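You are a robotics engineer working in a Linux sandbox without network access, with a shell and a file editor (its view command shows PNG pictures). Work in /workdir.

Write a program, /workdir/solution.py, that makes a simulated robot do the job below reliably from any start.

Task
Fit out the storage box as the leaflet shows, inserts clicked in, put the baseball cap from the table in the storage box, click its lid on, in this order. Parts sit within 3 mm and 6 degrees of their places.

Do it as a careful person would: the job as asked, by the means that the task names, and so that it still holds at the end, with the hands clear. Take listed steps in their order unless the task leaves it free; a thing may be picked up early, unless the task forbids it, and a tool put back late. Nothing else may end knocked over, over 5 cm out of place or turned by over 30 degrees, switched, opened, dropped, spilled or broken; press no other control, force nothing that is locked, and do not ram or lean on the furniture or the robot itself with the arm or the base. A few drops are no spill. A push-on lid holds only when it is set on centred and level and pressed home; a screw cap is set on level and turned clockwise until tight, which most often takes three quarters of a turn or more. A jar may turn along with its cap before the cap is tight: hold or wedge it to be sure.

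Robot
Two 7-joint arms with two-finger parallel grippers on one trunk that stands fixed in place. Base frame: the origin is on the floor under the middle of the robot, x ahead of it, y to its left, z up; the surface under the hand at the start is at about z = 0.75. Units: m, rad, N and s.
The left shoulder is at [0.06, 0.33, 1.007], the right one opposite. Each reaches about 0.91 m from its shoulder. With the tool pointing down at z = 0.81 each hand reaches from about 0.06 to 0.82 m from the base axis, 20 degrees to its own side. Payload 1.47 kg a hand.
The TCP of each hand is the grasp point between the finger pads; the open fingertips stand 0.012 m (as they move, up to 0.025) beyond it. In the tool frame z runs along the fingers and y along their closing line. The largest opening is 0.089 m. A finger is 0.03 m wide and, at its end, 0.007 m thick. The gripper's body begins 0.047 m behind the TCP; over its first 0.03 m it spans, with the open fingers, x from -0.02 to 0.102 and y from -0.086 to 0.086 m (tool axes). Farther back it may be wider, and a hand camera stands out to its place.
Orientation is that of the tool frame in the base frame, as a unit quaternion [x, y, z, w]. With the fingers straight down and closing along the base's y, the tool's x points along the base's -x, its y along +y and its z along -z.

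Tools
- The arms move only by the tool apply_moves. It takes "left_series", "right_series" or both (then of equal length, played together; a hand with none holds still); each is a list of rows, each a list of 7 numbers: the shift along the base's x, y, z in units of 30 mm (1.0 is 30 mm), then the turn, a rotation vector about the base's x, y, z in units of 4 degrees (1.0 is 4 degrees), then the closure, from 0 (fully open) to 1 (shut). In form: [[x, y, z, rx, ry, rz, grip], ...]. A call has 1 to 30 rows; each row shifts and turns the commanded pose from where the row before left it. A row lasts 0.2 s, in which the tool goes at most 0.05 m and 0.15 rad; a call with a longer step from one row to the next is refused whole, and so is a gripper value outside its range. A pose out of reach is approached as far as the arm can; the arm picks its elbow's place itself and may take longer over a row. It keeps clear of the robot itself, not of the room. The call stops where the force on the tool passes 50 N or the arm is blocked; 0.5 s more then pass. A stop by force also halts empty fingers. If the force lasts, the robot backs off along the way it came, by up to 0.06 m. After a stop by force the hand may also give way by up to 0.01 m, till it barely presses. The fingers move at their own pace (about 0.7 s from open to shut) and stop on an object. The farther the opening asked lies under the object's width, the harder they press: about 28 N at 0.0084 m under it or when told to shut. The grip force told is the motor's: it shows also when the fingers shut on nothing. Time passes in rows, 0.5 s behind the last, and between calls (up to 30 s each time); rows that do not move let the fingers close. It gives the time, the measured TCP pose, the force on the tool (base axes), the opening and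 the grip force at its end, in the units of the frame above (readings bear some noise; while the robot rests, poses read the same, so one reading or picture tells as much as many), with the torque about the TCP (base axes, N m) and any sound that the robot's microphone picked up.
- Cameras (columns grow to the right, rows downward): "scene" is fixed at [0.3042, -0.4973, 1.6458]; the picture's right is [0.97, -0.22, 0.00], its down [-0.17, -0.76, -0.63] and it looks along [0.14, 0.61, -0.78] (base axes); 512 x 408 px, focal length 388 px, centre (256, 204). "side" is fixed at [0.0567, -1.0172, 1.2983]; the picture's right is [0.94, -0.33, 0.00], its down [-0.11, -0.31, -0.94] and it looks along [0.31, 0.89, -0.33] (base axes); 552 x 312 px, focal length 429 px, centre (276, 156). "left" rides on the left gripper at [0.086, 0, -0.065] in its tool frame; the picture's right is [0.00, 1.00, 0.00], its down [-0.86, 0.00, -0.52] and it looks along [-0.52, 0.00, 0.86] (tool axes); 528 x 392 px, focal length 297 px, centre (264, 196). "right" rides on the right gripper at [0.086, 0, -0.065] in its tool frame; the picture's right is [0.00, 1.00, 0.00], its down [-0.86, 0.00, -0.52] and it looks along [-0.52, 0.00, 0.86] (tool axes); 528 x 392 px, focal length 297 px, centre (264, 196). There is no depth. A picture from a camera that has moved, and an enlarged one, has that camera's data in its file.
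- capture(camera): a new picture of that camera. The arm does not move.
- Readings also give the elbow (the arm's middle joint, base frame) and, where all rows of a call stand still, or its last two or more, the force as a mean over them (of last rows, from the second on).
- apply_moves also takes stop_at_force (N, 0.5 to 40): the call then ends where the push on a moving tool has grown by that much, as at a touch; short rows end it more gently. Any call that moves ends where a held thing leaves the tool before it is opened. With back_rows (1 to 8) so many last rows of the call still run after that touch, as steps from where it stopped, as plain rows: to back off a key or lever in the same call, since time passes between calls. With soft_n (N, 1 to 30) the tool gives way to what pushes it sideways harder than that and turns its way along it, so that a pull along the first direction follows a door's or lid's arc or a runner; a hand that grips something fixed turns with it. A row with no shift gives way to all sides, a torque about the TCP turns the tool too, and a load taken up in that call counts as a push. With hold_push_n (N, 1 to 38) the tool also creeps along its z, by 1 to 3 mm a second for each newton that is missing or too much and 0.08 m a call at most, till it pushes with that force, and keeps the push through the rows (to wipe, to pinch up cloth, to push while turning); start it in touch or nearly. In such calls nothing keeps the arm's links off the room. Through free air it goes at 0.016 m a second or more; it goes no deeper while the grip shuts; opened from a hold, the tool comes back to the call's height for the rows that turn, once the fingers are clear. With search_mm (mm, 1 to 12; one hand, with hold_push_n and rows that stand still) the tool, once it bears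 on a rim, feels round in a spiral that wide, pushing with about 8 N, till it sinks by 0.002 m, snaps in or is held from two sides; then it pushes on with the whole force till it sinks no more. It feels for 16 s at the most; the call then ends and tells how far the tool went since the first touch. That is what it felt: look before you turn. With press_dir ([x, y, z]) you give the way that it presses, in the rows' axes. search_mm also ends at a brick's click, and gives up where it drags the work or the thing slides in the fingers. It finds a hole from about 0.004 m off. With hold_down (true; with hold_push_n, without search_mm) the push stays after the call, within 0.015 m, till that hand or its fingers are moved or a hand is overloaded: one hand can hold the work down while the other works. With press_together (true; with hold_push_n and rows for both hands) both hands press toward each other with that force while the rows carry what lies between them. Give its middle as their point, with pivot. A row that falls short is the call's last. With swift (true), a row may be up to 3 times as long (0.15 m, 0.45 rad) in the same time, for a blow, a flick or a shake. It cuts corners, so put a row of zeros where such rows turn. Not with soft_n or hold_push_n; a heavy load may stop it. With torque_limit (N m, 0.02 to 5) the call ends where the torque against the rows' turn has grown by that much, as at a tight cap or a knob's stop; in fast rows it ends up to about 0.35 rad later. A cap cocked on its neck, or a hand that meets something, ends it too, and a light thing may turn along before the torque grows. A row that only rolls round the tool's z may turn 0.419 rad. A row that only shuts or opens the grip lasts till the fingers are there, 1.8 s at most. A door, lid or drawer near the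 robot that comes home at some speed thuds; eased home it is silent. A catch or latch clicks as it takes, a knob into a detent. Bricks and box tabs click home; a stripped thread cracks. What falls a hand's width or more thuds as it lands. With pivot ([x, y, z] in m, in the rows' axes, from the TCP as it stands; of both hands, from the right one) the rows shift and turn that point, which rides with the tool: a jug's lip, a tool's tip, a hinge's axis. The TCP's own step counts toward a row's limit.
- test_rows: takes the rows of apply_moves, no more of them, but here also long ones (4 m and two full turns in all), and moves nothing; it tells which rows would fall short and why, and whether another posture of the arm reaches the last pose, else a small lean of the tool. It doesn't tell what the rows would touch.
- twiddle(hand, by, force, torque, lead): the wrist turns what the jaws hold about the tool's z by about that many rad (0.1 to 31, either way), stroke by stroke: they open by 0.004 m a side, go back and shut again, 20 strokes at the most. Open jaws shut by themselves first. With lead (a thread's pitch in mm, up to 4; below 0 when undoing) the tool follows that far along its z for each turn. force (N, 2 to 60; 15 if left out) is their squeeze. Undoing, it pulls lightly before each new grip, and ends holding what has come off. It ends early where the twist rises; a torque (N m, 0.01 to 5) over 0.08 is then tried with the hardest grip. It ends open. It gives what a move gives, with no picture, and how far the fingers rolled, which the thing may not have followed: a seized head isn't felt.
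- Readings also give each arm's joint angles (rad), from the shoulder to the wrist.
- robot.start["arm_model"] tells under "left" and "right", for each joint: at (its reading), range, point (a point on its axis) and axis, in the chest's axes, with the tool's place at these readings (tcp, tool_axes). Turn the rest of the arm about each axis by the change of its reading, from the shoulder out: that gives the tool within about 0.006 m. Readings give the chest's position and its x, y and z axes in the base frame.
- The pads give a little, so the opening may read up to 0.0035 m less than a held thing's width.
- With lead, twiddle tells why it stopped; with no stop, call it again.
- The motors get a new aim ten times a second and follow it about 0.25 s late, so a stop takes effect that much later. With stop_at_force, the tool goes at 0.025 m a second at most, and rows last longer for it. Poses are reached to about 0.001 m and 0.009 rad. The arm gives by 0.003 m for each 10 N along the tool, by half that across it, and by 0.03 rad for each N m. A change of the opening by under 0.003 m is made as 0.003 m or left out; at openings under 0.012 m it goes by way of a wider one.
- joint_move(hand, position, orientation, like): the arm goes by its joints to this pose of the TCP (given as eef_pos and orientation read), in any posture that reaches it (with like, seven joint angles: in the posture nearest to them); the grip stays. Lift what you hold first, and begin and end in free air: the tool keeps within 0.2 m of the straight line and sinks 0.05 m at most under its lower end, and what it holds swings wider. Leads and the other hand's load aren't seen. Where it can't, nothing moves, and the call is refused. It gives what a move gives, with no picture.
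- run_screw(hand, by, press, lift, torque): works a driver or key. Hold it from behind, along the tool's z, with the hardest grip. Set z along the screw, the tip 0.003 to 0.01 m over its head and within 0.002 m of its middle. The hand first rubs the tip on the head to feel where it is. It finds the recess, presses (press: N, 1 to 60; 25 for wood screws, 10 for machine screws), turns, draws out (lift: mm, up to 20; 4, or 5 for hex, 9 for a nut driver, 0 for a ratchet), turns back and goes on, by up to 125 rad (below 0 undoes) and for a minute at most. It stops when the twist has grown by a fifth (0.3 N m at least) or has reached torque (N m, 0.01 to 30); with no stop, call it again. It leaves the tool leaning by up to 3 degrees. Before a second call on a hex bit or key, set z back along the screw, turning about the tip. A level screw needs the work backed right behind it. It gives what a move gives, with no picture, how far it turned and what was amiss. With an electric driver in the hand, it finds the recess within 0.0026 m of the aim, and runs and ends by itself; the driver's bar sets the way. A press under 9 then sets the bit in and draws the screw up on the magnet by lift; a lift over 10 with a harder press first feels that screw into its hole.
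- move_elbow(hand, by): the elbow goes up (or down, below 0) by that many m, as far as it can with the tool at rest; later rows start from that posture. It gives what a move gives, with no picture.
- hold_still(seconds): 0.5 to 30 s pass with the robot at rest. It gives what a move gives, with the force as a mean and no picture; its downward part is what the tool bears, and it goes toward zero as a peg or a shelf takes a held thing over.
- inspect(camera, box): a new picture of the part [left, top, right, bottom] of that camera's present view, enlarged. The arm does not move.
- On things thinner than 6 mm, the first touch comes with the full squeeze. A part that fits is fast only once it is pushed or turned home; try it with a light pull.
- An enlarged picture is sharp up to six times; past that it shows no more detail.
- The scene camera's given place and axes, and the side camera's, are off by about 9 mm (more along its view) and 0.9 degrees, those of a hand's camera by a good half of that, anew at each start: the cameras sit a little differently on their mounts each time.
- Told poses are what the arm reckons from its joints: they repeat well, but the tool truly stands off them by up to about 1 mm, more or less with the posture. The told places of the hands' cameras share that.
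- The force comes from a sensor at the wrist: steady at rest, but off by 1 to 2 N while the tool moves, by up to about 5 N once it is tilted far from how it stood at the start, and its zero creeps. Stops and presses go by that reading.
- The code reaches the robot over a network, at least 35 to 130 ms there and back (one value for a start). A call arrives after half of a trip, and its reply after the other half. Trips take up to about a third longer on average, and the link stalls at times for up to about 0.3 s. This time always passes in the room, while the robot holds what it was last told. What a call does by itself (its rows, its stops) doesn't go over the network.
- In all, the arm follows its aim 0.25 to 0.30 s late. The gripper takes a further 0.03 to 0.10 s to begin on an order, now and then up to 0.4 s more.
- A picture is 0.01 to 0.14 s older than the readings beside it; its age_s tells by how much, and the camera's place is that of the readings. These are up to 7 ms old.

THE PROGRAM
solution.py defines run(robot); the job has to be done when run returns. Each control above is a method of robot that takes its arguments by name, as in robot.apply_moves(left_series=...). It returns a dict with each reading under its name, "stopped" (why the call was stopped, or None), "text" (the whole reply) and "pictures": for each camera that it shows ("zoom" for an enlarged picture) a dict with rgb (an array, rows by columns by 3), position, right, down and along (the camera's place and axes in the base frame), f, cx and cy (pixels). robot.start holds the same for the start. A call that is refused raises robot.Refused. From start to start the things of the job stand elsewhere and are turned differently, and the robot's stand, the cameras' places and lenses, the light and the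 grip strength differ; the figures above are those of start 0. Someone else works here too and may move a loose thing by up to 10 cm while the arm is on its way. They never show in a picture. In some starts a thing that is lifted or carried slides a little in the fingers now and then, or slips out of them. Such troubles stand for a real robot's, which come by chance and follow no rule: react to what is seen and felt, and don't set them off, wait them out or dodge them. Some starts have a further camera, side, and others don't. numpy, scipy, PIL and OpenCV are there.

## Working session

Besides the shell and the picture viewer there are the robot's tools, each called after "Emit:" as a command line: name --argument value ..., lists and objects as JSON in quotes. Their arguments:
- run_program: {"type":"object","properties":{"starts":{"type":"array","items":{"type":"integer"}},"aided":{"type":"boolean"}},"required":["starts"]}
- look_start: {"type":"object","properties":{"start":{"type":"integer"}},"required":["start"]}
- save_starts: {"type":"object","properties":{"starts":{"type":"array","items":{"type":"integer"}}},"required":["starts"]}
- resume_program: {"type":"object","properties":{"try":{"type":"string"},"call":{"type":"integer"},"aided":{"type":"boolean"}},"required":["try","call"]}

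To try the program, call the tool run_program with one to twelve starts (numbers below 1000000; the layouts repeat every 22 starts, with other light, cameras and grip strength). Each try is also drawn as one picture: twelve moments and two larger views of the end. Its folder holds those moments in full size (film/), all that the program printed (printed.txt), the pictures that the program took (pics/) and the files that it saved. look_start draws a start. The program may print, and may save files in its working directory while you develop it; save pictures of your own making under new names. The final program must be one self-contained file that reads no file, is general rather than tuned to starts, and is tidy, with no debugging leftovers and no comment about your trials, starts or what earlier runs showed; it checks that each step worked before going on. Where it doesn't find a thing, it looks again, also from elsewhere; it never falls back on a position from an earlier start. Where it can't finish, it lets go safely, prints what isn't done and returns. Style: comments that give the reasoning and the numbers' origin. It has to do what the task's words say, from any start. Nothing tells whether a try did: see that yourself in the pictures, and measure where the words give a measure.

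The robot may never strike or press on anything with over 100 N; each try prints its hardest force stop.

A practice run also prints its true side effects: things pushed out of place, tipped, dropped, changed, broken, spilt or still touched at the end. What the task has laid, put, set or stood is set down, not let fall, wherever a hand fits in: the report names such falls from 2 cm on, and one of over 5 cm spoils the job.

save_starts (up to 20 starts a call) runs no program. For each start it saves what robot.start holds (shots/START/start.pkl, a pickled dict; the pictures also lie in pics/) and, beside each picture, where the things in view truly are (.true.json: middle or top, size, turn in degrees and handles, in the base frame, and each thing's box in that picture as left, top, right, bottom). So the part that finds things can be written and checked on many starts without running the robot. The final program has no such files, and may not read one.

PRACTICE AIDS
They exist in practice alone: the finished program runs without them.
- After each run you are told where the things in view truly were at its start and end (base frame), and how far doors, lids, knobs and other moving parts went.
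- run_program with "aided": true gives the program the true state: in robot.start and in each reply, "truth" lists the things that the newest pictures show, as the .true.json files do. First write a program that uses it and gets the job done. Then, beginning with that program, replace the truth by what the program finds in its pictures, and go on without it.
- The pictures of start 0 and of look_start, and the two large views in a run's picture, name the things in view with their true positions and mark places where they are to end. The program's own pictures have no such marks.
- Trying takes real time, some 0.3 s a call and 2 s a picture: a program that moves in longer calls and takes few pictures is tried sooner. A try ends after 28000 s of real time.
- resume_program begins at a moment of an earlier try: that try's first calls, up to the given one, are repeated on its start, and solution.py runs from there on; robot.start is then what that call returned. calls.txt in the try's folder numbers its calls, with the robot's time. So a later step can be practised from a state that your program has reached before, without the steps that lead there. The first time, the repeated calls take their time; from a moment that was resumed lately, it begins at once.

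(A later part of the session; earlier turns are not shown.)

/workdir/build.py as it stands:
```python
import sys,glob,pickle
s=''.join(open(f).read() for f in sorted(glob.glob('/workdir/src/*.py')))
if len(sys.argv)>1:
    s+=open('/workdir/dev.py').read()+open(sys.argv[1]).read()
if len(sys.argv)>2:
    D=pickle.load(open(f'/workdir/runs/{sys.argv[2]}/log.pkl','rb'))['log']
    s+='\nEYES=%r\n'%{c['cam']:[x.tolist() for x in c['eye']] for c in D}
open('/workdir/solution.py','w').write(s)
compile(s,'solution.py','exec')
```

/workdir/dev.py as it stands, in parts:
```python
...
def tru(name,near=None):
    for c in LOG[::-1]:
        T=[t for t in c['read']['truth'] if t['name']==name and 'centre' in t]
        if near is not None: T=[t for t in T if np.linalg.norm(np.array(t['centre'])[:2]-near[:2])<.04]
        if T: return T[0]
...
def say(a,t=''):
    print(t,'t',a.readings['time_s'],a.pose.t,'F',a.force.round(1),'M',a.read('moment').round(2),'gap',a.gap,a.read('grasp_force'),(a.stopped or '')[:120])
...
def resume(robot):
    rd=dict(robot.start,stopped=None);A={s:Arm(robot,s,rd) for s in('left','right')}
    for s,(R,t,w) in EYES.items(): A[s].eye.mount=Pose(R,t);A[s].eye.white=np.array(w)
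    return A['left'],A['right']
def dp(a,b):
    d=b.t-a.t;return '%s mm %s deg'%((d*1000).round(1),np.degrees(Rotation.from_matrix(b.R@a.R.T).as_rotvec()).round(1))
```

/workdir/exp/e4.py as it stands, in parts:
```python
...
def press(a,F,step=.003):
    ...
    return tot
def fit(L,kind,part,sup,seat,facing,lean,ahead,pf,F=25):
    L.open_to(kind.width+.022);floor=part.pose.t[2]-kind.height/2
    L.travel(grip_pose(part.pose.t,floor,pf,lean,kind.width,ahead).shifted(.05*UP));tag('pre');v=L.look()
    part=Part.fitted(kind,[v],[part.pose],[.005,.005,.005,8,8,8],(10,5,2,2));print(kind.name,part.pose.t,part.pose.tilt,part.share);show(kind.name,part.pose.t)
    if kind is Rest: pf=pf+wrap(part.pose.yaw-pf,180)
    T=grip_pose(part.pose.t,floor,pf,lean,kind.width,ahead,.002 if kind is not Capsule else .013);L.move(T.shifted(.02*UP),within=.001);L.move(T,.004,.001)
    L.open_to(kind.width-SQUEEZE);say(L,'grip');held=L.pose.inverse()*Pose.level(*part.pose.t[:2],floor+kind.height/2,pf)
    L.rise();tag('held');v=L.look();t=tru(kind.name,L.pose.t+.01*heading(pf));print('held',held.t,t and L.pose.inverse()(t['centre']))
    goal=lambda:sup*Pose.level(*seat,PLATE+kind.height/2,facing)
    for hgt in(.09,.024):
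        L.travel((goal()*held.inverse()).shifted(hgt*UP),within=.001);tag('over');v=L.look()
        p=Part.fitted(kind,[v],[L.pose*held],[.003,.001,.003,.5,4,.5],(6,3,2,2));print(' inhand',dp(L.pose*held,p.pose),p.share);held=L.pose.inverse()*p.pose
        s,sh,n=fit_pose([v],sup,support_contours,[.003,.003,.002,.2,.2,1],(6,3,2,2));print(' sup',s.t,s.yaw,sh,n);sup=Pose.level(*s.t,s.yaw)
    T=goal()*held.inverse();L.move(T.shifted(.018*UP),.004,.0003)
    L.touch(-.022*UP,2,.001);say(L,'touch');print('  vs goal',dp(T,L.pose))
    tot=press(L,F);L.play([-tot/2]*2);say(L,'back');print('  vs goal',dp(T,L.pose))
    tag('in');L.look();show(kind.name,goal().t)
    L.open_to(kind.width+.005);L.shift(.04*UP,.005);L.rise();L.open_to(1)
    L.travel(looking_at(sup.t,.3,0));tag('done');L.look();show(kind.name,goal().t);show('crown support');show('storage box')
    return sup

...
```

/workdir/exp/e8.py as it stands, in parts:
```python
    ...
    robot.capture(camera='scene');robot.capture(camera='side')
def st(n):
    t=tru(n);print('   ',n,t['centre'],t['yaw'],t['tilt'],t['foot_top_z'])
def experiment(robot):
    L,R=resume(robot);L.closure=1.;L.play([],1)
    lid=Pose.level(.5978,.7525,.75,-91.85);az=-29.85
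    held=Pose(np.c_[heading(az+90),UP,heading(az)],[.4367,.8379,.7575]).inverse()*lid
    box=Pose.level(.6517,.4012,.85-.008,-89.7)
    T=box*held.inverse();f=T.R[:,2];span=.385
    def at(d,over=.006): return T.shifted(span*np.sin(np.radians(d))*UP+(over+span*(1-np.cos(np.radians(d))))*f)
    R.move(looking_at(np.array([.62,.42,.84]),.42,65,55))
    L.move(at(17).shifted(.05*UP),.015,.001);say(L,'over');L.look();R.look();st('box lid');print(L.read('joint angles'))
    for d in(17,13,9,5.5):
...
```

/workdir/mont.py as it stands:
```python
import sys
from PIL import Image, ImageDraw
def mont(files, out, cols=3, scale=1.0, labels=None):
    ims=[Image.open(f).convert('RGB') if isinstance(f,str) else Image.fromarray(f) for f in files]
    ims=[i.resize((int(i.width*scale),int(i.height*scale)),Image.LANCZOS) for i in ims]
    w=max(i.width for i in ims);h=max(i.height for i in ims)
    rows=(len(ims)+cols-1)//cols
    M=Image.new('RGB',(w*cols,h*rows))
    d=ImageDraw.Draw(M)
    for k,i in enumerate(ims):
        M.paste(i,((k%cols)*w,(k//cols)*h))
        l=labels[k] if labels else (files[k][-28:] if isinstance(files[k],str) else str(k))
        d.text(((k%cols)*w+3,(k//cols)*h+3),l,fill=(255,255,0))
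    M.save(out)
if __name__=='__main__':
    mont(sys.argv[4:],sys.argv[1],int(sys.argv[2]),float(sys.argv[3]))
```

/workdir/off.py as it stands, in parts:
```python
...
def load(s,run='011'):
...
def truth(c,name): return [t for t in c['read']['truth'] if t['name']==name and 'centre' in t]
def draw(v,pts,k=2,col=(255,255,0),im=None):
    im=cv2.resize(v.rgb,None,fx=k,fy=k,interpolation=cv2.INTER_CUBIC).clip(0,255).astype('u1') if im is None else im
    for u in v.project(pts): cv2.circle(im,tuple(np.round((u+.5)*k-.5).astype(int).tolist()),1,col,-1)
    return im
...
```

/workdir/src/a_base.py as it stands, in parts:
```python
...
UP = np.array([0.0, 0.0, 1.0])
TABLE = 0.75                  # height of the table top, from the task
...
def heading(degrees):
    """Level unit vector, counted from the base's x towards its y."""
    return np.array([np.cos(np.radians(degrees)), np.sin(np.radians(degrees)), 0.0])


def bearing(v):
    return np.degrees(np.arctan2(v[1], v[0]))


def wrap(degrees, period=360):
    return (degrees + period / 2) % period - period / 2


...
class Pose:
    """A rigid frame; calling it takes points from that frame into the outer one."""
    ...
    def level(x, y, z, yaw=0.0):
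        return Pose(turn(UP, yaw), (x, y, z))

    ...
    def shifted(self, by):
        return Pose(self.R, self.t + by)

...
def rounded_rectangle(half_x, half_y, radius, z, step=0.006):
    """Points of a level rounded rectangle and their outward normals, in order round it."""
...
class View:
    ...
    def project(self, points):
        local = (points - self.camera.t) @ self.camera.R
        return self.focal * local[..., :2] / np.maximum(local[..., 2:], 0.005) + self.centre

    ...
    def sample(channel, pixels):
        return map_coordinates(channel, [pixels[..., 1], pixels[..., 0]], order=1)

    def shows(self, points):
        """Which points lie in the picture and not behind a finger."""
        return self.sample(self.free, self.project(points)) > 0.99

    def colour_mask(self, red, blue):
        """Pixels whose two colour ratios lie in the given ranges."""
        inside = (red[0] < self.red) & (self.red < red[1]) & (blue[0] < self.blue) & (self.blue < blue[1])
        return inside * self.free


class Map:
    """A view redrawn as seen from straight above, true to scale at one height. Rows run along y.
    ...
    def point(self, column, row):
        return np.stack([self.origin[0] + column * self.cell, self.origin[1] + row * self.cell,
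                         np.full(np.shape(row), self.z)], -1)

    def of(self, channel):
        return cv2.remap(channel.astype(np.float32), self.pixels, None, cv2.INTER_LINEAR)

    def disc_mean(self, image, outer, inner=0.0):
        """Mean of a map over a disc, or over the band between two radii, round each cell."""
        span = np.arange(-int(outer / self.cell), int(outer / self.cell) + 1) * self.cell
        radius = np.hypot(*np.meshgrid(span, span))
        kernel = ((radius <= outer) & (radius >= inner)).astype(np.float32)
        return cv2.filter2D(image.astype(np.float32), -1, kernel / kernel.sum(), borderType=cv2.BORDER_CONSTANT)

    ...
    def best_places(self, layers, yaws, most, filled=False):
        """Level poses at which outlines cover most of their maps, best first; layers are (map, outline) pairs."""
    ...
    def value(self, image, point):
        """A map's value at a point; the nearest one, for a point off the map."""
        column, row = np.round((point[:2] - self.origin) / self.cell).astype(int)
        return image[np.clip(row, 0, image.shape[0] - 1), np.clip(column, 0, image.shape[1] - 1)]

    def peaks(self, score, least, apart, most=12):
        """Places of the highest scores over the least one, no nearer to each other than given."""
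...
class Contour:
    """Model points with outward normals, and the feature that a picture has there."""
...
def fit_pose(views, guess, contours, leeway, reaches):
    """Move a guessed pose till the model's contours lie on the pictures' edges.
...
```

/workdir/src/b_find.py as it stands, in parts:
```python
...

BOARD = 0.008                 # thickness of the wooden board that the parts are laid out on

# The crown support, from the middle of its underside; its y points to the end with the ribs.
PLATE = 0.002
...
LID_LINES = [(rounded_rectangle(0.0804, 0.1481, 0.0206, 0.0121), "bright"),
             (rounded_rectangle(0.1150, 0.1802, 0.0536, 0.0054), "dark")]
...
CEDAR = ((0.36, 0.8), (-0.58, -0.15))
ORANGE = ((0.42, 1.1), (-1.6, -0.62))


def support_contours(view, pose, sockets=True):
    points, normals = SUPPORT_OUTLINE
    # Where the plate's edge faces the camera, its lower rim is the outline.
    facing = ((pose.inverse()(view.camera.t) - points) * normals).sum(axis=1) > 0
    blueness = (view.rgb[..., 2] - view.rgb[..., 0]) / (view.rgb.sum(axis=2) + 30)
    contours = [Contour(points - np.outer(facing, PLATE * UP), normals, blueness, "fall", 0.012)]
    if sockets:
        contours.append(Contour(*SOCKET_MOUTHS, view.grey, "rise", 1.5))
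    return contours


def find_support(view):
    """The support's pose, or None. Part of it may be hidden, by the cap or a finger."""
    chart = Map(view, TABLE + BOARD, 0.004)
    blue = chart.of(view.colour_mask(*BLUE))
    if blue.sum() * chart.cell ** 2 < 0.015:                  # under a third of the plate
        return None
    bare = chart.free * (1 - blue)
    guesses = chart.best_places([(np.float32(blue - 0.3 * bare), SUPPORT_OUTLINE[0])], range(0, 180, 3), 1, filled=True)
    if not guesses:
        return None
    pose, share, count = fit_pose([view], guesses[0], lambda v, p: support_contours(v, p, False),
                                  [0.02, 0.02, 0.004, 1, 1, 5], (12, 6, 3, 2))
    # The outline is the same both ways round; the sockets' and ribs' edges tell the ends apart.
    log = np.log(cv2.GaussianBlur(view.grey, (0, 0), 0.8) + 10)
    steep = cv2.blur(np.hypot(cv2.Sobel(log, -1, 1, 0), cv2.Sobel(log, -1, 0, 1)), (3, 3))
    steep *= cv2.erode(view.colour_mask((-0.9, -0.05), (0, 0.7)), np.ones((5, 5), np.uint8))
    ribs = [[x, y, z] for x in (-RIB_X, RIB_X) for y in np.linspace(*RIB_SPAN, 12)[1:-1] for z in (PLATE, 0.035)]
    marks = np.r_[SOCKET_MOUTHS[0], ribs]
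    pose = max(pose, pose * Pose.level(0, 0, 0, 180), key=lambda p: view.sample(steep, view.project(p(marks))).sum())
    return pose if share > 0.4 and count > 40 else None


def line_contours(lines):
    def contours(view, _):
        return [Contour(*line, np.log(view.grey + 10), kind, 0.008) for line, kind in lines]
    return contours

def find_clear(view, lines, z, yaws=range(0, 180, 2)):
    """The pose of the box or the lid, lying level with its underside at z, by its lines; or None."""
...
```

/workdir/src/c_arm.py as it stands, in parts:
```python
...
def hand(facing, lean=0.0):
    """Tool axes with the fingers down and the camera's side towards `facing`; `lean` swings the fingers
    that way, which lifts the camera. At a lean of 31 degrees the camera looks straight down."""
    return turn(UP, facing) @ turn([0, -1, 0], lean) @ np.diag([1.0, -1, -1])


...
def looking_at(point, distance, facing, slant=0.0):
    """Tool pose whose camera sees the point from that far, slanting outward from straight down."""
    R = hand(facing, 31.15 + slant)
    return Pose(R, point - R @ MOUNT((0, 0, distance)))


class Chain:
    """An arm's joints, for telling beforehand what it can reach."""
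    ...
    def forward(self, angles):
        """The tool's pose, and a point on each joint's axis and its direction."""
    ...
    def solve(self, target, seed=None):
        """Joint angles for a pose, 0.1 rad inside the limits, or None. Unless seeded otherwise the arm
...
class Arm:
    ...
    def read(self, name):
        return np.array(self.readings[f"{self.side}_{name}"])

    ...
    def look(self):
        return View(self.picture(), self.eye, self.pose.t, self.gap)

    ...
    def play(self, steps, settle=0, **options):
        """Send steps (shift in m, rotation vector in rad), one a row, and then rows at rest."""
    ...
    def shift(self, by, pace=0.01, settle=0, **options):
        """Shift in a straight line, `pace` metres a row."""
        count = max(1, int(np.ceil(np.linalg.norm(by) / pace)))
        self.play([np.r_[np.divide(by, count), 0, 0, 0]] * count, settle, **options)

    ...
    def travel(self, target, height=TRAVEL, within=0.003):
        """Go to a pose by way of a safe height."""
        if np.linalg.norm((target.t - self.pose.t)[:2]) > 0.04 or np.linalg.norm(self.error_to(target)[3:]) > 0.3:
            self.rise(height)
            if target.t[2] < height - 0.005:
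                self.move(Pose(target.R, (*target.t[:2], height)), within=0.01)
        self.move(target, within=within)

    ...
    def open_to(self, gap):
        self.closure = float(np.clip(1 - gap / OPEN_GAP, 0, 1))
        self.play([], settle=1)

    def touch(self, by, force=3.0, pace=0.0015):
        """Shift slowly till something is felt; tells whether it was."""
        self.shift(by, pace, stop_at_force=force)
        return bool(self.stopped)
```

View /workdir/v/a.png

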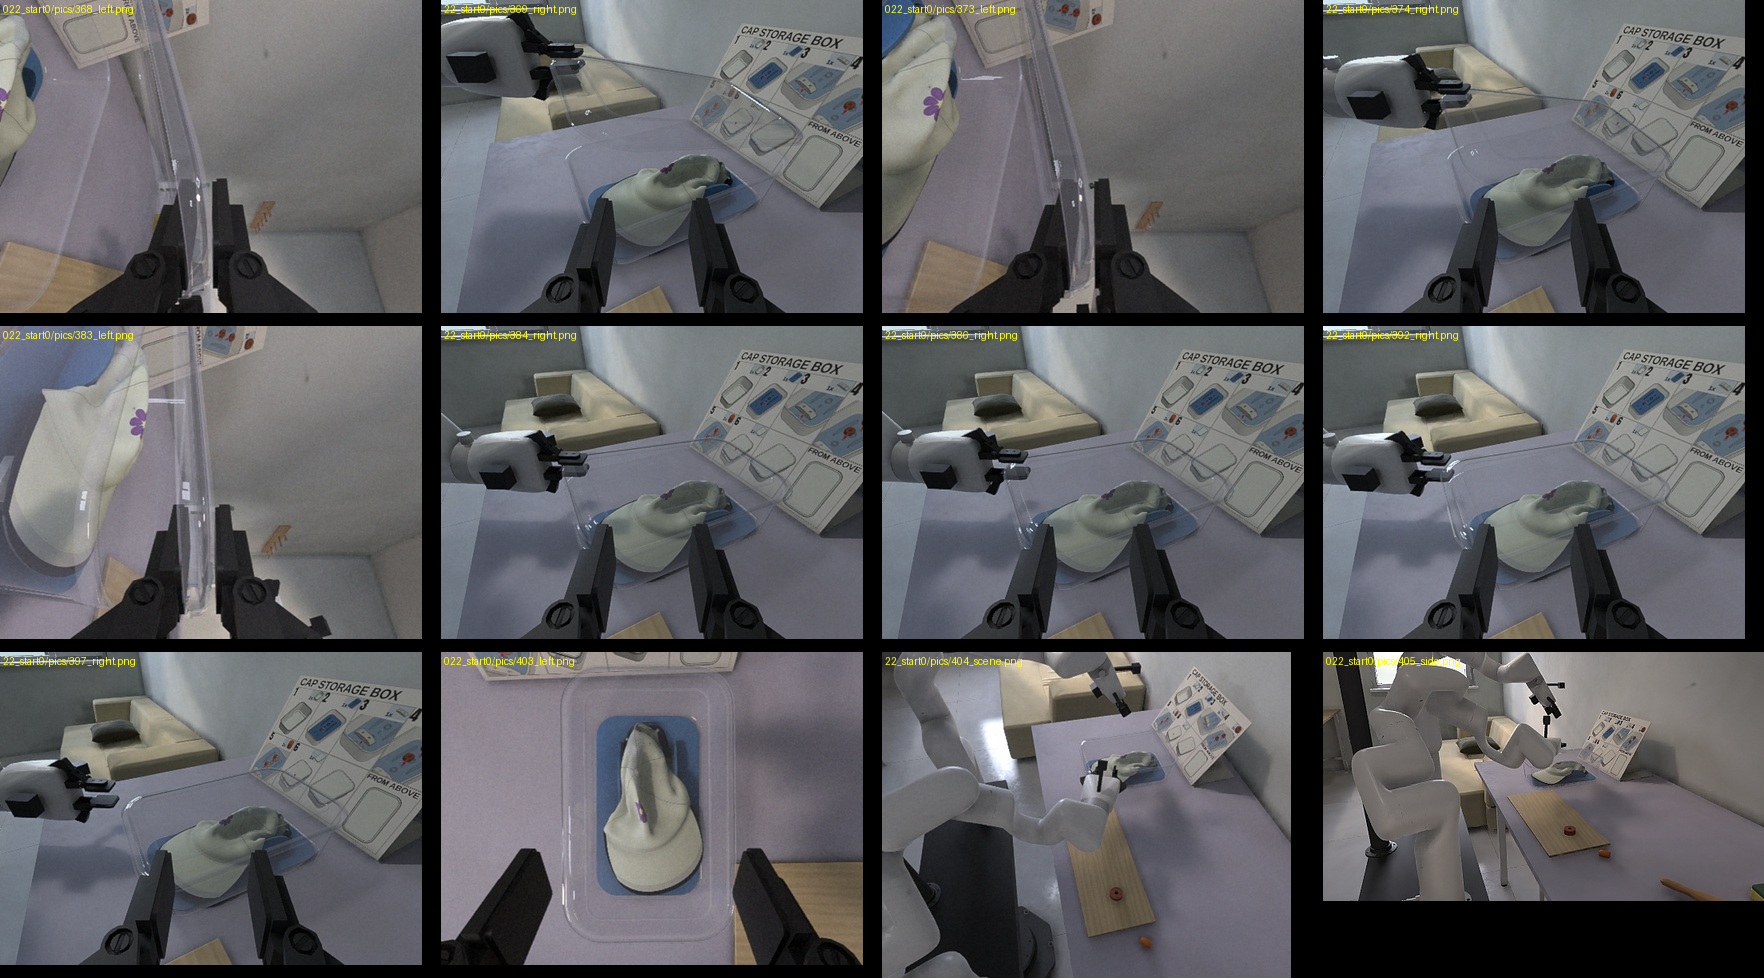

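```bash
cd /workdir
tail -6 runs/022_start0/calls.txt; python3 - <<'E'
s=open('/workdir/exp/e4.py').read()
s=s[:s.index('def fit(')]
s+='''
def st(n):
    t=tru(n);print('   ',n,t['centre'],t['yaw'],t['tilt'],t['foot_top_z'])
def experiment(robot):
    L,R=resume(robot);L.play([],1)
    v=L.look();l=find_clear(v,LID_LINES,.843,range(80,101,2));print(l and (l.t,l.yaw))
    L.open_to(0);T=Pose(hand(0,0),[.652,.40,.859+.0243])
    L.travel(T.shifted(.012*UP),.95);L.touch(-.02*UP,3);say(L,'touch');print(dp(T,L.pose))
    tot=press(L,45);L.play([-tot/2]*2);say(L,'back');L.shift(.1*UP);L.open_to(1);L.travel(looking_at(np.array([.652,.4,.86]),.3,0));v=L.look();st('box lid');st('storage box')
    l=find_clear(v,LID_LINES,.841,range(80,101,2));print(l and (l.t,l.yaw))
'''
open('/workdir/exp/e9.py','w').write(s)
E
python3 build.py exp/e9.py 012_start0
```

```text
347 457.3 s joint_move
348 458.4 s apply_moves
349 459.8 s apply_moves
350 459.9 s capture
351 460.0 s capture
352 460.1 s capture
```

Emit:
resume_program --try "022_start0" --call 349 --aided true

```text
start 0: the program ran to its end; ended at 484 s after 20 calls; force stops 0; side effects: none; picture: runs/023_start0/film.png
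truly, at the start (base frame, m): storage box middle [0.652, 0.4, 0.8], turned -90.0 degrees; crown support middle [0.503, 0.096, 0.779], turned -41.0 degrees; brim rest middle [0.39, -0.218, 0.768], turned 0.0 degrees; cedar ring middle [0.386, -0.114, 0.766], turned -89.0 degrees; drying capsule middle [0.552, -0.114, 0.768], turned 98.0 degrees; cedar ring middle [0.467, -0.126, 0.766], turned -17.0 degrees; drying capsule middle [0.509, -0.277, 0.76], turned 45.0 degrees; baseball cap middle [0.766, 0.153, 0.766], its own corners [[0.63, 0.236, 0.754], [0.63, 0.09, 0.758], [0.843, 0.073, 0.77], [0.841, 0.204, 0.754]], 72% lying open; storage box top [0.652, 0.4, 0.753], turned -90.0 degrees; box lid middle [0.598, 0.713, 0.758], turned -92.0 degrees; cap storage board middle [0.455, 0.012, 0.754], turned -89.0 degrees
truly, at the end (base frame, m): storage box middle [0.652, 0.399, 0.8], turned -90.0 degrees; crown support middle [0.651, 0.401, 0.774], turned -90.0 degrees; cedar ring middle [0.467, -0.126, 0.766], turned -17.0 degrees; drying capsule middle [0.509, -0.277, 0.76], turned 45.0 degrees; baseball cap middle [0.665, 0.403, 0.788], its own corners [[0.518, 0.443, 0.77], [0.565, 0.308, 0.757], [0.736, 0.362, 0.758], [0.714, 0.44, 0.756]], 57% lying open; storage box top [0.652, 0.399, 0.753], turned -90.0 degrees; box lid middle [0.652, 0.399, 0.85], turned -90.0 degrees; cap storage board middle [0.455, 0.012, 0.754], turned -89.0 degrees; cap storage leaflet middle [0.968, 0.47, 0.883], turned -88.0 degrees
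(array([0.6511, 0.4012, 0.843 ]), np.float64(-89.29464324736311))
touch t 468.5 [0.6522 0.4006 0.883 ] F [-0.5 -0.3  0.2] M [ 0.04 -0.05  0.01] gap 0.0 22.0 stopped in row 13 (left hand): the force on the tool changed by as much as was asked; the commanded pose now lies on the
[ 0.2  0.6 -0.3] mm [-0.1  0.1  0. ] deg
  p [ 0.  0. -3.] [-0.  -0.  -0.1] [ 0.  -0.1  0. ] [-1.9 -0.3  4.2] 
  p [ 0.  0. -6.] [ 0.3 -0.  -0.2] [ 0.  -0.1  0. ] [-3.7 -0.6  8.2] 
  p [-0.3  0.  -9. ] [ 0.4 -0.  -0.3] [ 0.1 -0.2  0. ] [-4.4 -0.7 12.1] 
  p [ -0.7   0.  -12. ] [ 0.5 -0.1 -0.3] [ 0.3 -0.3 -0. ] [-3.9 -0.1 15.6] 
  p [ -1.2   0.1 -15. ] [ 0.6 -0.  -0.5] [ 0.1 -0.  -0. ] [-6.4 -0.2 20.1] 
  p [ -1.8   0.1 -18. ] [ 0.7  0.1 -0.6] [-0.1 -0.2  0. ] [-6.9 -0.9 23.8] 
  p [ -2.5   0.  -21. ] [ 0.8  0.2 -0.7] [-0.2 -0.2  0. ] [-6.1 -1.1 25.8] 
  p [ -3.3  -0.2 -24. ] [ 0.9 -0.  -0.7] [ 0.3 -0.1 -0. ] [-6.  -0.2 29.2] 
   >> 476.2 ['heard: snap']
  p [ -4.2  -0.2 -27. ] [ 0.5 -0.1 -1.6] [-0.1 -0.   0. ] [-6.3 -0.8 31.8] 
back t 477.4 [0.6513 0.4007 0.8828] F [-0.5 -0.3 -0.4] M [ 0.05 -0.07  0.  ] gap 0.0 22.8 
    box lid [0.652, 0.399, 0.85] -90.0 0 [0.842, 0.858]
    storage box [0.652, 0.399, 0.8] -90.0 0 [0.75, 0.85]
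(array([0.6519, 0.401 , 0.841 ]), np.float64(-89.31996679983092))
```

```bash
cd /workdir
cat > lay.py <<'E'
import json,glob,pickle,numpy as np
def layout(s):
    T={}
    for f in glob.glob(f'/workdir/shots/{s}/pics/*.true.json'):
        d=json.load(open(f));d=d if isinstance(d,list) else d.get('things',d)
        for t in d:
            if 'centre' in t: T[t['name'],tuple(t['centre'])]=t
    return list(T.values())
def one(T,n):
    x=[t for t in T if t['name']==n];return x[0] if x else None
if __name__=='__main__':
    for s in range(22):
        T=layout(s)+(layout(s+22) if s<18 else [])
        b,l,u,c,bd=[one(T,n) for n in('storage box','box lid','crown support','baseball cap','cap storage board')]
        az=np.degrees(np.arctan2(u['centre'][1]-.33,u['centre'][0]-.06))
        print(s,'box',b['centre'][:2],b['yaw'],'lid',l and l['centre'][:2],l and l['yaw'],'sup',u['centre'][:2],u['yaw'],'roll %.0f'%((u['yaw']+90-az+180)%360-180),'cap',c['centre'][:2],'board',bd['centre'][:2],bd['yaw'])
    st=pickle.load(open('shots/0/start.pkl','rb'));m=st['arm_model']['left']
    print(np.round(m['range'],2).tolist());print(np.round(m['point'],3).tolist())
E
python3 lay.py
```

```text
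0 box [0.652, 0.4] -90.0 lid [0.598, 0.713] -92.0 sup [0.503, 0.096] -41.0 roll 77 cap [0.766, 0.153] board [0.455, 0.012] -89.0
1 box [0.663, 0.208] -88.0 lid [0.6, 0.52] -90.0 sup [0.536, -0.069] 111.0 roll -119 cap [0.761, -0.054] board [0.464, -0.172] -91.0
2 box [0.609, 0.341] -92.0 lid [0.565, 0.657] -94.0 sup [0.412, 0.105] 85.0 roll -152 cap [0.711, 0.098] board [0.415, -0.035] -90.0
3 box [0.613, 0.358] -88.0 lid [0.55, 0.67] -90.0 sup [0.477, 0.045] 113.0 roll -123 cap [0.711, 0.097] board [0.415, -0.022] -87.0
4 box [0.649, 0.307] -88.0 lid [0.588, 0.619] -90.0 sup [0.556, -0.025] 65.0 roll -169 cap [0.758, 0.049] board [0.48, -0.081] -92.0
5 box [0.62, 0.198] -91.0 lid [0.573, 0.513] -93.0 sup [0.512, -0.113] -127.0 roll 7 cap [0.712, -0.056] board [0.431, -0.2] -91.0
6 box [0.575, 0.2] -89.0 lid [0.515, 0.513] -91.0 sup [0.382, -0.049] -98.0 roll 42 cap [0.661, -0.052] board [0.374, -0.183] -90.0
7 box [0.619, 0.294] -88.0 lid [0.556, 0.606] -90.0 sup [0.54, 0.047] -96.0 roll 25 cap [0.766, 0.047] board [0.466, -0.094] -84.0
8 box [0.653, 0.207] -89.0 lid [0.595, 0.52] -91.0 sup [0.527, -0.048] 78.0 roll -153 cap [0.762, -0.052] board [0.475, -0.196] -97.0
9 box [0.457, 0.298] -90.0 lid [0.405, 0.613] -92.0 sup [0.4, 0.08] 91.0 roll -143 cap [0.66, 0.045] board [0.346, -0.077] -92.0
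10 box [0.559, 0.252] -89.0 lid [0.503, 0.565] -91.0 sup [0.464, -0.042] -126.0 roll 7 cap [0.712, 0.0] board [0.411, -0.138] -92.0
11 box [0.649, 0.302] -90.0 lid [0.597, 0.616] -92.0 sup [0.458, 0.009] -5.0 roll 124 cap [0.759, 0.046] board [0.432, -0.089] -89.0
12 box [0.563, 0.208] -88.0 lid [0.5, 0.52] -90.0 sup [0.349, -0.089] 3.0 roll 148 cap [0.659, -0.054] board [0.354, -0.171] -87.0
13 box [0.613, 0.258] -88.0 lid [0.55, 0.57] -90.0 sup [0.418, -0.041] 1.0 roll 137 cap [0.709, -0.004] board [0.418, -0.123] -89.0
14 box [0.593, 0.257] -88.0 lid [0.532, 0.569] -90.0 sup [0.444, -0.026] -92.0 roll 41 cap [0.716, -0.001] board [0.42, -0.118] -89.0
15 box [0.613, 0.308] -88.0 lid [0.55, 0.62] -90.0 sup [0.366, 0.017] 1.0 roll 137 cap [0.709, 0.046] board [0.415, -0.085] -90.0
16 box [0.619, 0.403] -85.0 lid [0.538, 0.71] -87.0 sup [0.547, 0.078] -97.0 roll 20 cap [0.766, 0.145] board [0.461, 0.015] -90.0
17 box [0.604, 0.359] -88.0 lid [0.541, 0.671] -90.0 sup [0.457, 0.112] 88.0 roll -153 cap [0.711, 0.096] board [0.419, -0.021] -90.0
18 box [0.625, 0.391] -89.0 lid [0.568, 0.704] -91.0 sup [0.528, 0.126] 75.0 roll -171 cap [0.713, 0.145] board [0.415, 0.015] -90.0
19 box [0.663, 0.258] -88.0 lid [0.6, 0.57] -90.0 sup [0.497, -0.036] -2.0 roll 128 cap [0.759, -0.004] board [0.465, -0.135] -90.0
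20 box [0.55, 0.397] -89.0 lid [0.491, 0.71] -91.0 sup [0.44, 0.047] 92.0 roll -141 cap [0.661, 0.148] board [0.364, 0.013] -84.0
21 box [0.663, 0.408] -88.0 lid [0.6, 0.72] -90.0 sup [0.557, 0.102] 45.0 roll 160 cap [0.761, 0.147] board [0.476, 0.013] -92.0
[[-3.05, 3.05], [-2.02, 2.06], [-3.05, 3.05], [-0.05, 3.16], [-3.05, 3.05], [-1.66, 3.11], [-3.05, 3.05]]
[[0.06, 0.33, 0.0], [0.06, 0.33, 0.0], [0.023, 0.538, 0.203], [0.068, 0.524, 0.225], [0.372, 0.358, 0.285], [0.372, 0.358, 0.285], [0.433, 0.313, 0.188]]
```

```bash
cd /workdir; cat > t11.py <<'E'
import glob,pickle
for f in sorted(glob.glob('/workdir/src/[abc]_*.py')): exec(compile(open(f).read(),f,'exec'))
from lay import *
np.set_printoptions(precision=2,suppress=True,linewidth=170)
st=pickle.load(open('shots/0/start.pkl','rb'));C=Chain(st,'left')
print(C.at,C.axes,C.points,C.tool.t)
def seg(p,a,b):
    t=np.clip((p-a)@(b-a)/((b-a)@(b-a)),0,1);return np.linalg.norm(p-a-t*(b-a))
def clear(q):
    T,P,A=C.forward(q);sh=C.shoulder
    pts=[P[4]+s*(P[6]-P[4]) for s in(0,.5,1)]+[T((0,0,-z)) for z in(.25,.15,.08)]
    return min(seg(p,sh-.27*UP,sh) for p in pts),min(p[2] for p in pts)-.75,P[3][2]-.75
for s in range(22):
    T=layout(s);b,l=one(T,'storage box'),one(T,'box lid')
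    edge=round((l['centre'][1]+.085)/.05)*.05
    lid=Pose.level(l['centre'][0],edge-.045,.7575,l['yaw']+90);box=Pose.level(*b['centre'][:2],.885,b['yaw']+90)
    out=[]
    for az in(-15,-28,-40,-55,-70,-90):
        g=Pose(np.c_[heading(az+90),UP,heading(az)],np.array([-.1285,.0615,0])+(.04-.055-.025)*heading(az))
        q=np.array([-1.3,1.1,0.05,1.15,1.4,1.7,-0.7]);r=[]
        for P in((lid*g).shifted(-.06*heading(az)),lid*g,(lid*g).shifted(.26*UP),(box*g).shifted(.13*UP),box*g,(box*g).shifted(-.07*heading(az))):
            q2=C.solve(P,q)
            if q2 is None: r.append(None)
            else: q=q2;r.append(q2)
        if any(x is None for x in r[:3]): out.append('%4d  pick-- '%az+' '*9)
        elif any(x is None for x in r): out.append('%4d  put--  '%az+' '*9)
        else: out.append('%4d j4 %.2f c%.2f z%.2f'%(az,max(x[3] for x in r),min(clear(x)[0] for x in r),min(clear(x)[1] for x in r[3:])))
    print('%2d'%s,'|'.join(out))
E
python3 t11.py
```

```text
[ 1.39 -0.8  -0.95  2.13 -0.62  1.56 -2.51] [[ 0.    0.   -1.  ]
 [ 0.98  0.18  0.  ]
 [ 0.13 -0.71 -0.69]
 [ 0.47  0.66 -0.59]
 [-0.81  0.59  0.01]
 [ 0.59  0.81 -0.  ]
 [ 0.   -0.    1.  ]] [[0.06 0.33 1.01]
 [0.06 0.33 1.01]
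 [0.02 0.54 1.21]
 [0.07 0.52 1.23]
 [0.37 0.36 1.29]
 [0.37 0.36 1.29]
 [0.43 0.31 1.19]] [0.43 0.31 1.05]
 0  -15 j4 2.78 c0.24 z0.13| -28 j4 2.58 c0.30 z0.13| -40  pick--          | -55  pick--          | -70  pick--          | -90  pick--          
 1  -15  put--           | -28 j4 3.00 c0.18 z0.14| -40 j4 2.80 c0.24 z0.13| -55 j4 2.58 c0.30 z0.13| -70  pick--          | -90  pick--          
 2  -15 j4 2.98 c0.19 z0.13| -28 j4 2.78 c0.25 z0.13| -40  pick--          | -55  pick--          | -70  pick--          | -90  pick--          
 3  -15 j4 3.01 c0.18 z0.13| -28 j4 2.82 c0.23 z0.13| -40 j4 2.63 c0.29 z0.13| -55  pick--          | -70  pick--          | -90  pick--          
 4  -15 j4 3.06 c0.16 z0.14| -28 j4 2.85 c0.23 z0.13| -40 j4 2.67 c0.28 z0.13| -55  pick--          | -70  pick--          | -90  pick--          
 5  -15  put--           | -28  put--           | -40 j4 2.89 c0.21 z0.13| -55 j4 2.65 c0.28 z0.13| -70  pick--          | -90  pick--          
 6  -15  put--           | -28  put--           | -40  put--           | -55 j4 2.82 c0.23 z0.13| -70  pick--          | -90  pick--          
 7  -15  put--           | -28 j4 2.96 c0.19 z0.13| -40 j4 2.78 c0.25 z0.13| -55  pick--          | -70  pick--          | -90  pick--          
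 8  -15  put--           | -28 j4 3.01 c0.17 z0.14| -40 j4 2.81 c0.24 z0.13| -55 j4 2.59 c0.30 z0.13| -70  pick--          | -90  pick--          
 9  -15  put--           | -28  put--           | -40 j4 2.96 c0.18 z0.14| -55  pick--          | -70  pick--          | -90  pick--          
10  -15  put--           | -28  put--           | -40 j4 3.00 c0.18 z0.14| -55 j4 2.74 c0.26 z0.13| -70  pick--          | -90  pick--          
11  -15 j4 3.03 c0.17 z0.13| -28 j4 2.81 c0.24 z0.13| -40 j4 2.63 c0.29 z0.13| -55  pick--          | -70  pick--          | -90  pick--          
12  -15  put--           | -28  put--           | -40  put--           | -55 j4 2.86 c0.22 z0.13| -70 j4 2.60 c0.30 z0.13| -90  pick--          
13  -15  put--           | -28 j4 3.04 c0.17 z0.14| -40 j4 2.87 c0.22 z0.13| -55 j4 2.62 c0.29 z0.13| -70  pick--          | -90  pick--          
14  -15  put--           | -28  put--           | -40 j4 2.93 c0.20 z0.13| -55 j4 2.67 c0.28 z0.13| -70  pick--          | -90  pick--          
15  -15  put--           | -28 j4 2.95 c0.20 z0.13| -40 j4 2.76 c0.25 z0.13| -55  pick--          | -70  pick--          | -90  pick--          
16  -15 j4 2.95 c0.20 z0.13| -28 j4 2.76 c0.25 z0.13| -40  pick--          | -55  pick--          | -70  pick--          | -90  pick--          
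17  -15 j4 3.03 c0.17 z0.13| -28 j4 2.84 c0.23 z0.13| -40 j4 2.64 c0.29 z0.13| -55  pick--          | -70  pick--          | -90  pick--          
18  -15 j4 2.88 c0.22 z0.13| -28 j4 2.69 c0.27 z0.13| -40  pick--          | -55  pick--          | -70  pick--          | -90  pick--          
19  -15  put--           | -28 j4 2.91 c0.20 z0.13| -40 j4 2.73 c0.26 z0.13| -55 j4 2.49 c0.33 z0.13| -70  pick--          | -90  pick--          
20  -15 j4 3.02 c0.18 z0.13| -28 j4 2.80 c0.24 z0.13| -40  pick--          | -55  pick--          | -70  pick--          | -90  pick--          
21  -15 j4 2.78 c0.24 z0.13| -28 j4 2.58 c0.30 z0.13| -40  pick--          | -55  pick--          | -70  pick--          | -90  pick--          
```

```bash
cd /workdir; cat > t12.py <<'E'
from off import *
rows=[]
for s in S:
    D=load(s)
    for c in D['log']:
        if c['f']>400: continue
        t=truth(c,'baseball cap')
        if not t: continue
        v=c['v'];P=np.array(t[0]['centre'])
        if not v.shows(P[None])[0] or c['cam']!='left': continue
        def col(P,r):
            g=np.stack(np.meshgrid(np.linspace(-r,r,15),np.linspace(-r,r,15),[0]),-1).reshape(-1,3)+P;g=g[v.shows(g)]
            if len(g)<20: return None
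            u=v.project(g);return np.r_[np.percentile(v.sample(v.red,u),[5,50,95]),np.percentile(v.sample(v.blue,u),[5,50,95])]
        b=truth(c,'cap storage board');l=truth(c,'cap storage leaflet')
        print(s,'crown',col(P+[.04,0,0],.03),'brim',col(P+[-.11,.01,0],.02),'flower',col(P+[-.016,.01,0],.01),'leaf',l and col(np.array(l[0]['centre'])+[-.08,0,-.08],.03))
        break
E
python3 t12.py
```

```text
0 crown [-0.06 -0.04 -0.03 -0.2  -0.16 -0.12] brim [-0.05 -0.04 -0.04 -0.17 -0.16 -0.15] flower [-0.    0.17  0.25 -0.16  0.16  0.28] leaf []
1 crown [-0.07 -0.05 -0.03 -0.19 -0.16 -0.09] brim [-0.07 -0.05 -0.04 -0.2  -0.18 -0.17] flower [ 0.03  0.2   0.25 -0.14  0.26  0.33] leaf []
2 crown [-0.07 -0.05 -0.04 -0.19 -0.17 -0.11] brim [-0.05 -0.05 -0.04 -0.19 -0.18 -0.18] flower [ 0.04  0.18  0.24 -0.14  0.16  0.27] leaf []
3 crown [-0.07 -0.06 -0.05 -0.19 -0.16 -0.11] brim [-0.05 -0.05 -0.04 -0.17 -0.16 -0.15] flower [ 0.03  0.21  0.25 -0.12  0.24  0.32] leaf []
4 crown [-0.07 -0.04 -0.01 -0.23 -0.18 -0.13] brim [-0.07 -0.06 -0.05 -0.18 -0.16 -0.15] flower [-0.02  0.13  0.23 -0.17  0.1   0.25] leaf []
5 crown [-0.11 -0.07 -0.04 -0.18 -0.14 -0.1 ] brim [-0.12 -0.11 -0.09 -0.12 -0.11 -0.1 ] flower [-0.06  0.15  0.22 -0.13  0.21  0.33] leaf []
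6 crown [-0.11 -0.1  -0.08 -0.16 -0.12 -0.07] brim [-0.1  -0.08 -0.06 -0.16 -0.14 -0.12] flower [-0.05  0.16  0.22 -0.1   0.25  0.37] leaf [-0.02  0.    0.02 -0.14 -0.11 -0.09]
7 crown [-0.06 -0.05 -0.04 -0.19 -0.16 -0.1 ] brim [-0.06 -0.05 -0.04 -0.19 -0.18 -0.17] flower [-0.01  0.14  0.23 -0.15  0.14  0.26] leaf []
9 crown [-0.07 -0.06 -0.04 -0.18 -0.16 -0.11] brim [-0.06 -0.05 -0.05 -0.18 -0.18 -0.17] flower [ 0.04  0.18  0.24 -0.14  0.21  0.31] leaf []
10 crown [-0.07 -0.05 -0.04 -0.2  -0.18 -0.11] brim [-0.07 -0.05 -0.04 -0.2  -0.18 -0.17] flower [-0.01  0.17  0.25 -0.17  0.17  0.31] leaf []
14 crown [-0.08 -0.05 -0.04 -0.2  -0.16 -0.12] brim [-0.07 -0.06 -0.06 -0.17 -0.17 -0.16] flower [-0.06  0.15  0.25 -0.16  0.16  0.31] leaf []
```

```bash
cd /workdir; python3 - <<'E'
s=open('src/b_find.py').read()
s=s.replace('''BOARD = 0.008                 # thickness of the wooden board that the parts are laid out on
''','''BOARD = 0.008                 # thickness of the wooden board that the parts are laid out on
BOARD_OUTLINE = rounded_rectangle(0.240, 0.100, 0.001, BOARD)
''')
s=s.replace('''ORANGE = ((0.42, 1.1), (-1.6, -0.62))
''','''ORANGE = ((0.42, 1.1), (-1.6, -0.62))
WOOD = ((0.0, 0.25), (-0.55, -0.2))
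LILAC = ((-0.08, 0.08), (-0.06, 0.1))
GREEN = ((-0.17, -0.01), (-0.28, -0.06))
PURPLE = ((0.08, 0.45), (0.08, 0.55))


def find_board(views):
    """The board's pose, or None. Its place matters because parts lie both on it and right beside it."""
    def contours(view, _):
        return [Contour(*BOARD_OUTLINE, (view.rgb[..., 1] - view.rgb[..., 2]) / (view.grey + 10), "fall", 0.02)]

    guesses = []
    for view in views:
        chart = Map(view, TABLE + BOARD, 0.005)
        score = chart.of(view.colour_mask(*WOOD)) - chart.of(view.colour_mask(*LILAC))
        guesses += chart.best_places([(score, BOARD_OUTLINE[0])], range(0, 180, 3), 1, filled=True)
    fits = [fit_pose(views, Pose.level(*guess.t[:2], TABLE, guess.yaw), contours, [0.02, 0.02, 0, 0, 0, 4], (14, 6, 3, 2))
            for guess in guesses]
    pose, _, count = max(fits, key=lambda fit: fit[2], default=(None, 0, 0))
    return pose if count > 50 else None


class Cap:
    """The cap as it lies: its outline, a place on its crown to pinch, and the direction from brim to back."""

    def __init__(self, outline, pinch, yaw):
        self.outline, self.pinch, self.yaw = outline, pinch, yaw


def find_cap(view, allowed, z=TABLE + 0.02):
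    """The cap, or None. allowed(points) tells where it may lie: the leaflet and the floor are as pale as it is."""
    chart = Map(view, z, 0.002)
    points = chart.point(*np.indices(chart.free.shape)[::-1])
    green, purple = (chart.of(view.colour_mask(*colour)) * allowed(points) for colour in (GREEN, PURPLE))
    cloth = chart.disc_mean(green + purple, 0.008) > 0.55
    # The flower on the crown's front, 28 mm across, is near the cap's centre of weight.
    flowers = chart.peaks(chart.disc_mean(purple, 0.012) * (chart.disc_mean(green, 0.035, 0.02) > 0.5), 0.25, 0.03, 1)
    if flowers:
        cloth &= np.linalg.norm(points - flowers[0], axis=2) < 0.165
    count, labels, stats, _ = cv2.connectedComponentsWithStats(cloth.astype(np.uint8))
    areas = stats[:, cv2.CC_STAT_AREA] * chart.cell ** 2
    label = chart.value(labels, flowers[0]) if flowers else np.argmax(areas * (np.arange(count) > 0))
    # Spread out it covers 0.033 m^2; the brim rest, which is near in colour, a tenth of that.
    if label == 0 or not 0.011 < areas[label] < 0.05:
        return None
    cloth = points[labels == label]
    middle = cloth.mean(axis=0)
    pinch = flowers[0] if flowers else middle
    longest = np.linalg.eigh(np.cov(cloth[:, :2].T))[1][:, 1]
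    # The flower lies nearer to the brim's end than the middle does.
    yaw = bearing(longest if longest @ (middle - pinch)[:2] >= 0 else -longest)
    return Cap(cloth[cv2.convexHull(cloth[:, :2].astype(np.float32), returnPoints=False)[:, 0]], pinch, yaw)
''')
open('src/b_find.py','w').write(s)
E
cat > t12.py <<'E'
from off import *
ims=[]
for s in S:
    D=load(s);vs=[c for c in D['log'] if c['f']<400]
    t0=time.time();b=find_board([c['v'] for c in vs[:3]]);dt=time.time()-t0
    t=[truth(c,'cap storage board') for c in vs];t=[x for x in t if x][0][0]
    print(s,'board',b and ((b.t-t['centre'])[:2]*1000,round(wrap(b.yaw-t['yaw'],180),1)),'%.1fs'%dt,end=' cap ')
    bx=[truth(c,'storage box') for c in vs];bx=np.array([x for x in bx if x][0][0]['centre'])
    ct=[truth(c,'baseball cap') for c in vs];ct=np.array([x for x in ct if x][0][0]['centre'])
    allowed=lambda P:(P[...,0]>.25)&(P[...,0]<.97)&(P[...,1]<bx[1]+.38)&~((P[...,0]>bx[0]+.19)&(P[...,1]>bx[1]-.17))
    done=0
    for c in vs:
        v=c['v']
        if v.camera.t[2]<1.05: continue
        k=find_cap(v,allowed)
        print(k and (((k.pinch-ct)[:2]*1000).round().astype(int).tolist(),round(k.yaw)) or '-',end=' ')
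        if k and not done and v.shows(k.outline+0).all(): ims.append(draw(v,np.r_[k.outline,[k.pinch]],1));done=1
    print()
mont(ims,'v/a.png',4,.8)
E
python3 t12.py | sed 's/np.float64//g;s/array//g'
```

```text
0 board (([-0.38, -0.14]), (-0.4)) 0.5s cap - ([-20, 14], 167) ([-17, 19], 171) - 
1 board (([0.06, 0.09]), (-0.3)) 0.5s cap ([-105, 5], 91) ([-18, 7], 175) ([-17, 8], 177) - 
2 board (([0.64, 0.89]), (-0.4)) 0.5s cap ([-24, -4], 149) ([-18, 13], 170) ([-18, 18], 174) - 
3 board (([0.04, 0.14]), (-0.1)) 0.5s cap ([-22, 1], 148) ([-16, 10], 173) ([-18, 13], 176) - 
4 board (([ 1.17, -0.38]), (-0.1)) 0.5s cap ([-106, 0], 93) ([-23, 14], 172) ([-20, 16], 175) - 
5 board (([ 1.17, -0.  ]), (-0.4)) 0.4s cap ([-16, 8], 131) ([-18, 11], 179) ([-16, 9], 179) - 
6 board (([ 1.09, -0.84]), (0.4)) 0.5s cap ([-22, 4], 166) ([-19, 15], 176) ([-20, 15], 176) - 
7 board (([0.28, 1.14]), (-0.0)) 0.4s cap ([-96, 11], 97) ([-15, 11], 170) ([-14, 11], 174) - 
9 board (([ 0.14, -0.41]), (0.0)) 0.5s cap ([-24, -3], 165) ([-18, 11], 171) ([-22, 15], -179) - 
10 board (([-0.57,  0.85]), (-0.2)) 0.5s cap ([-25, 0], 140) ([-20, 16], 169) ([-21, 17], 174) - 
14 board (([0.76, 0.73]), (0.2)) 0.5s cap ([-20, 4], 119) ([-20, 17], 171) ([-20, 17], 176) - 
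```

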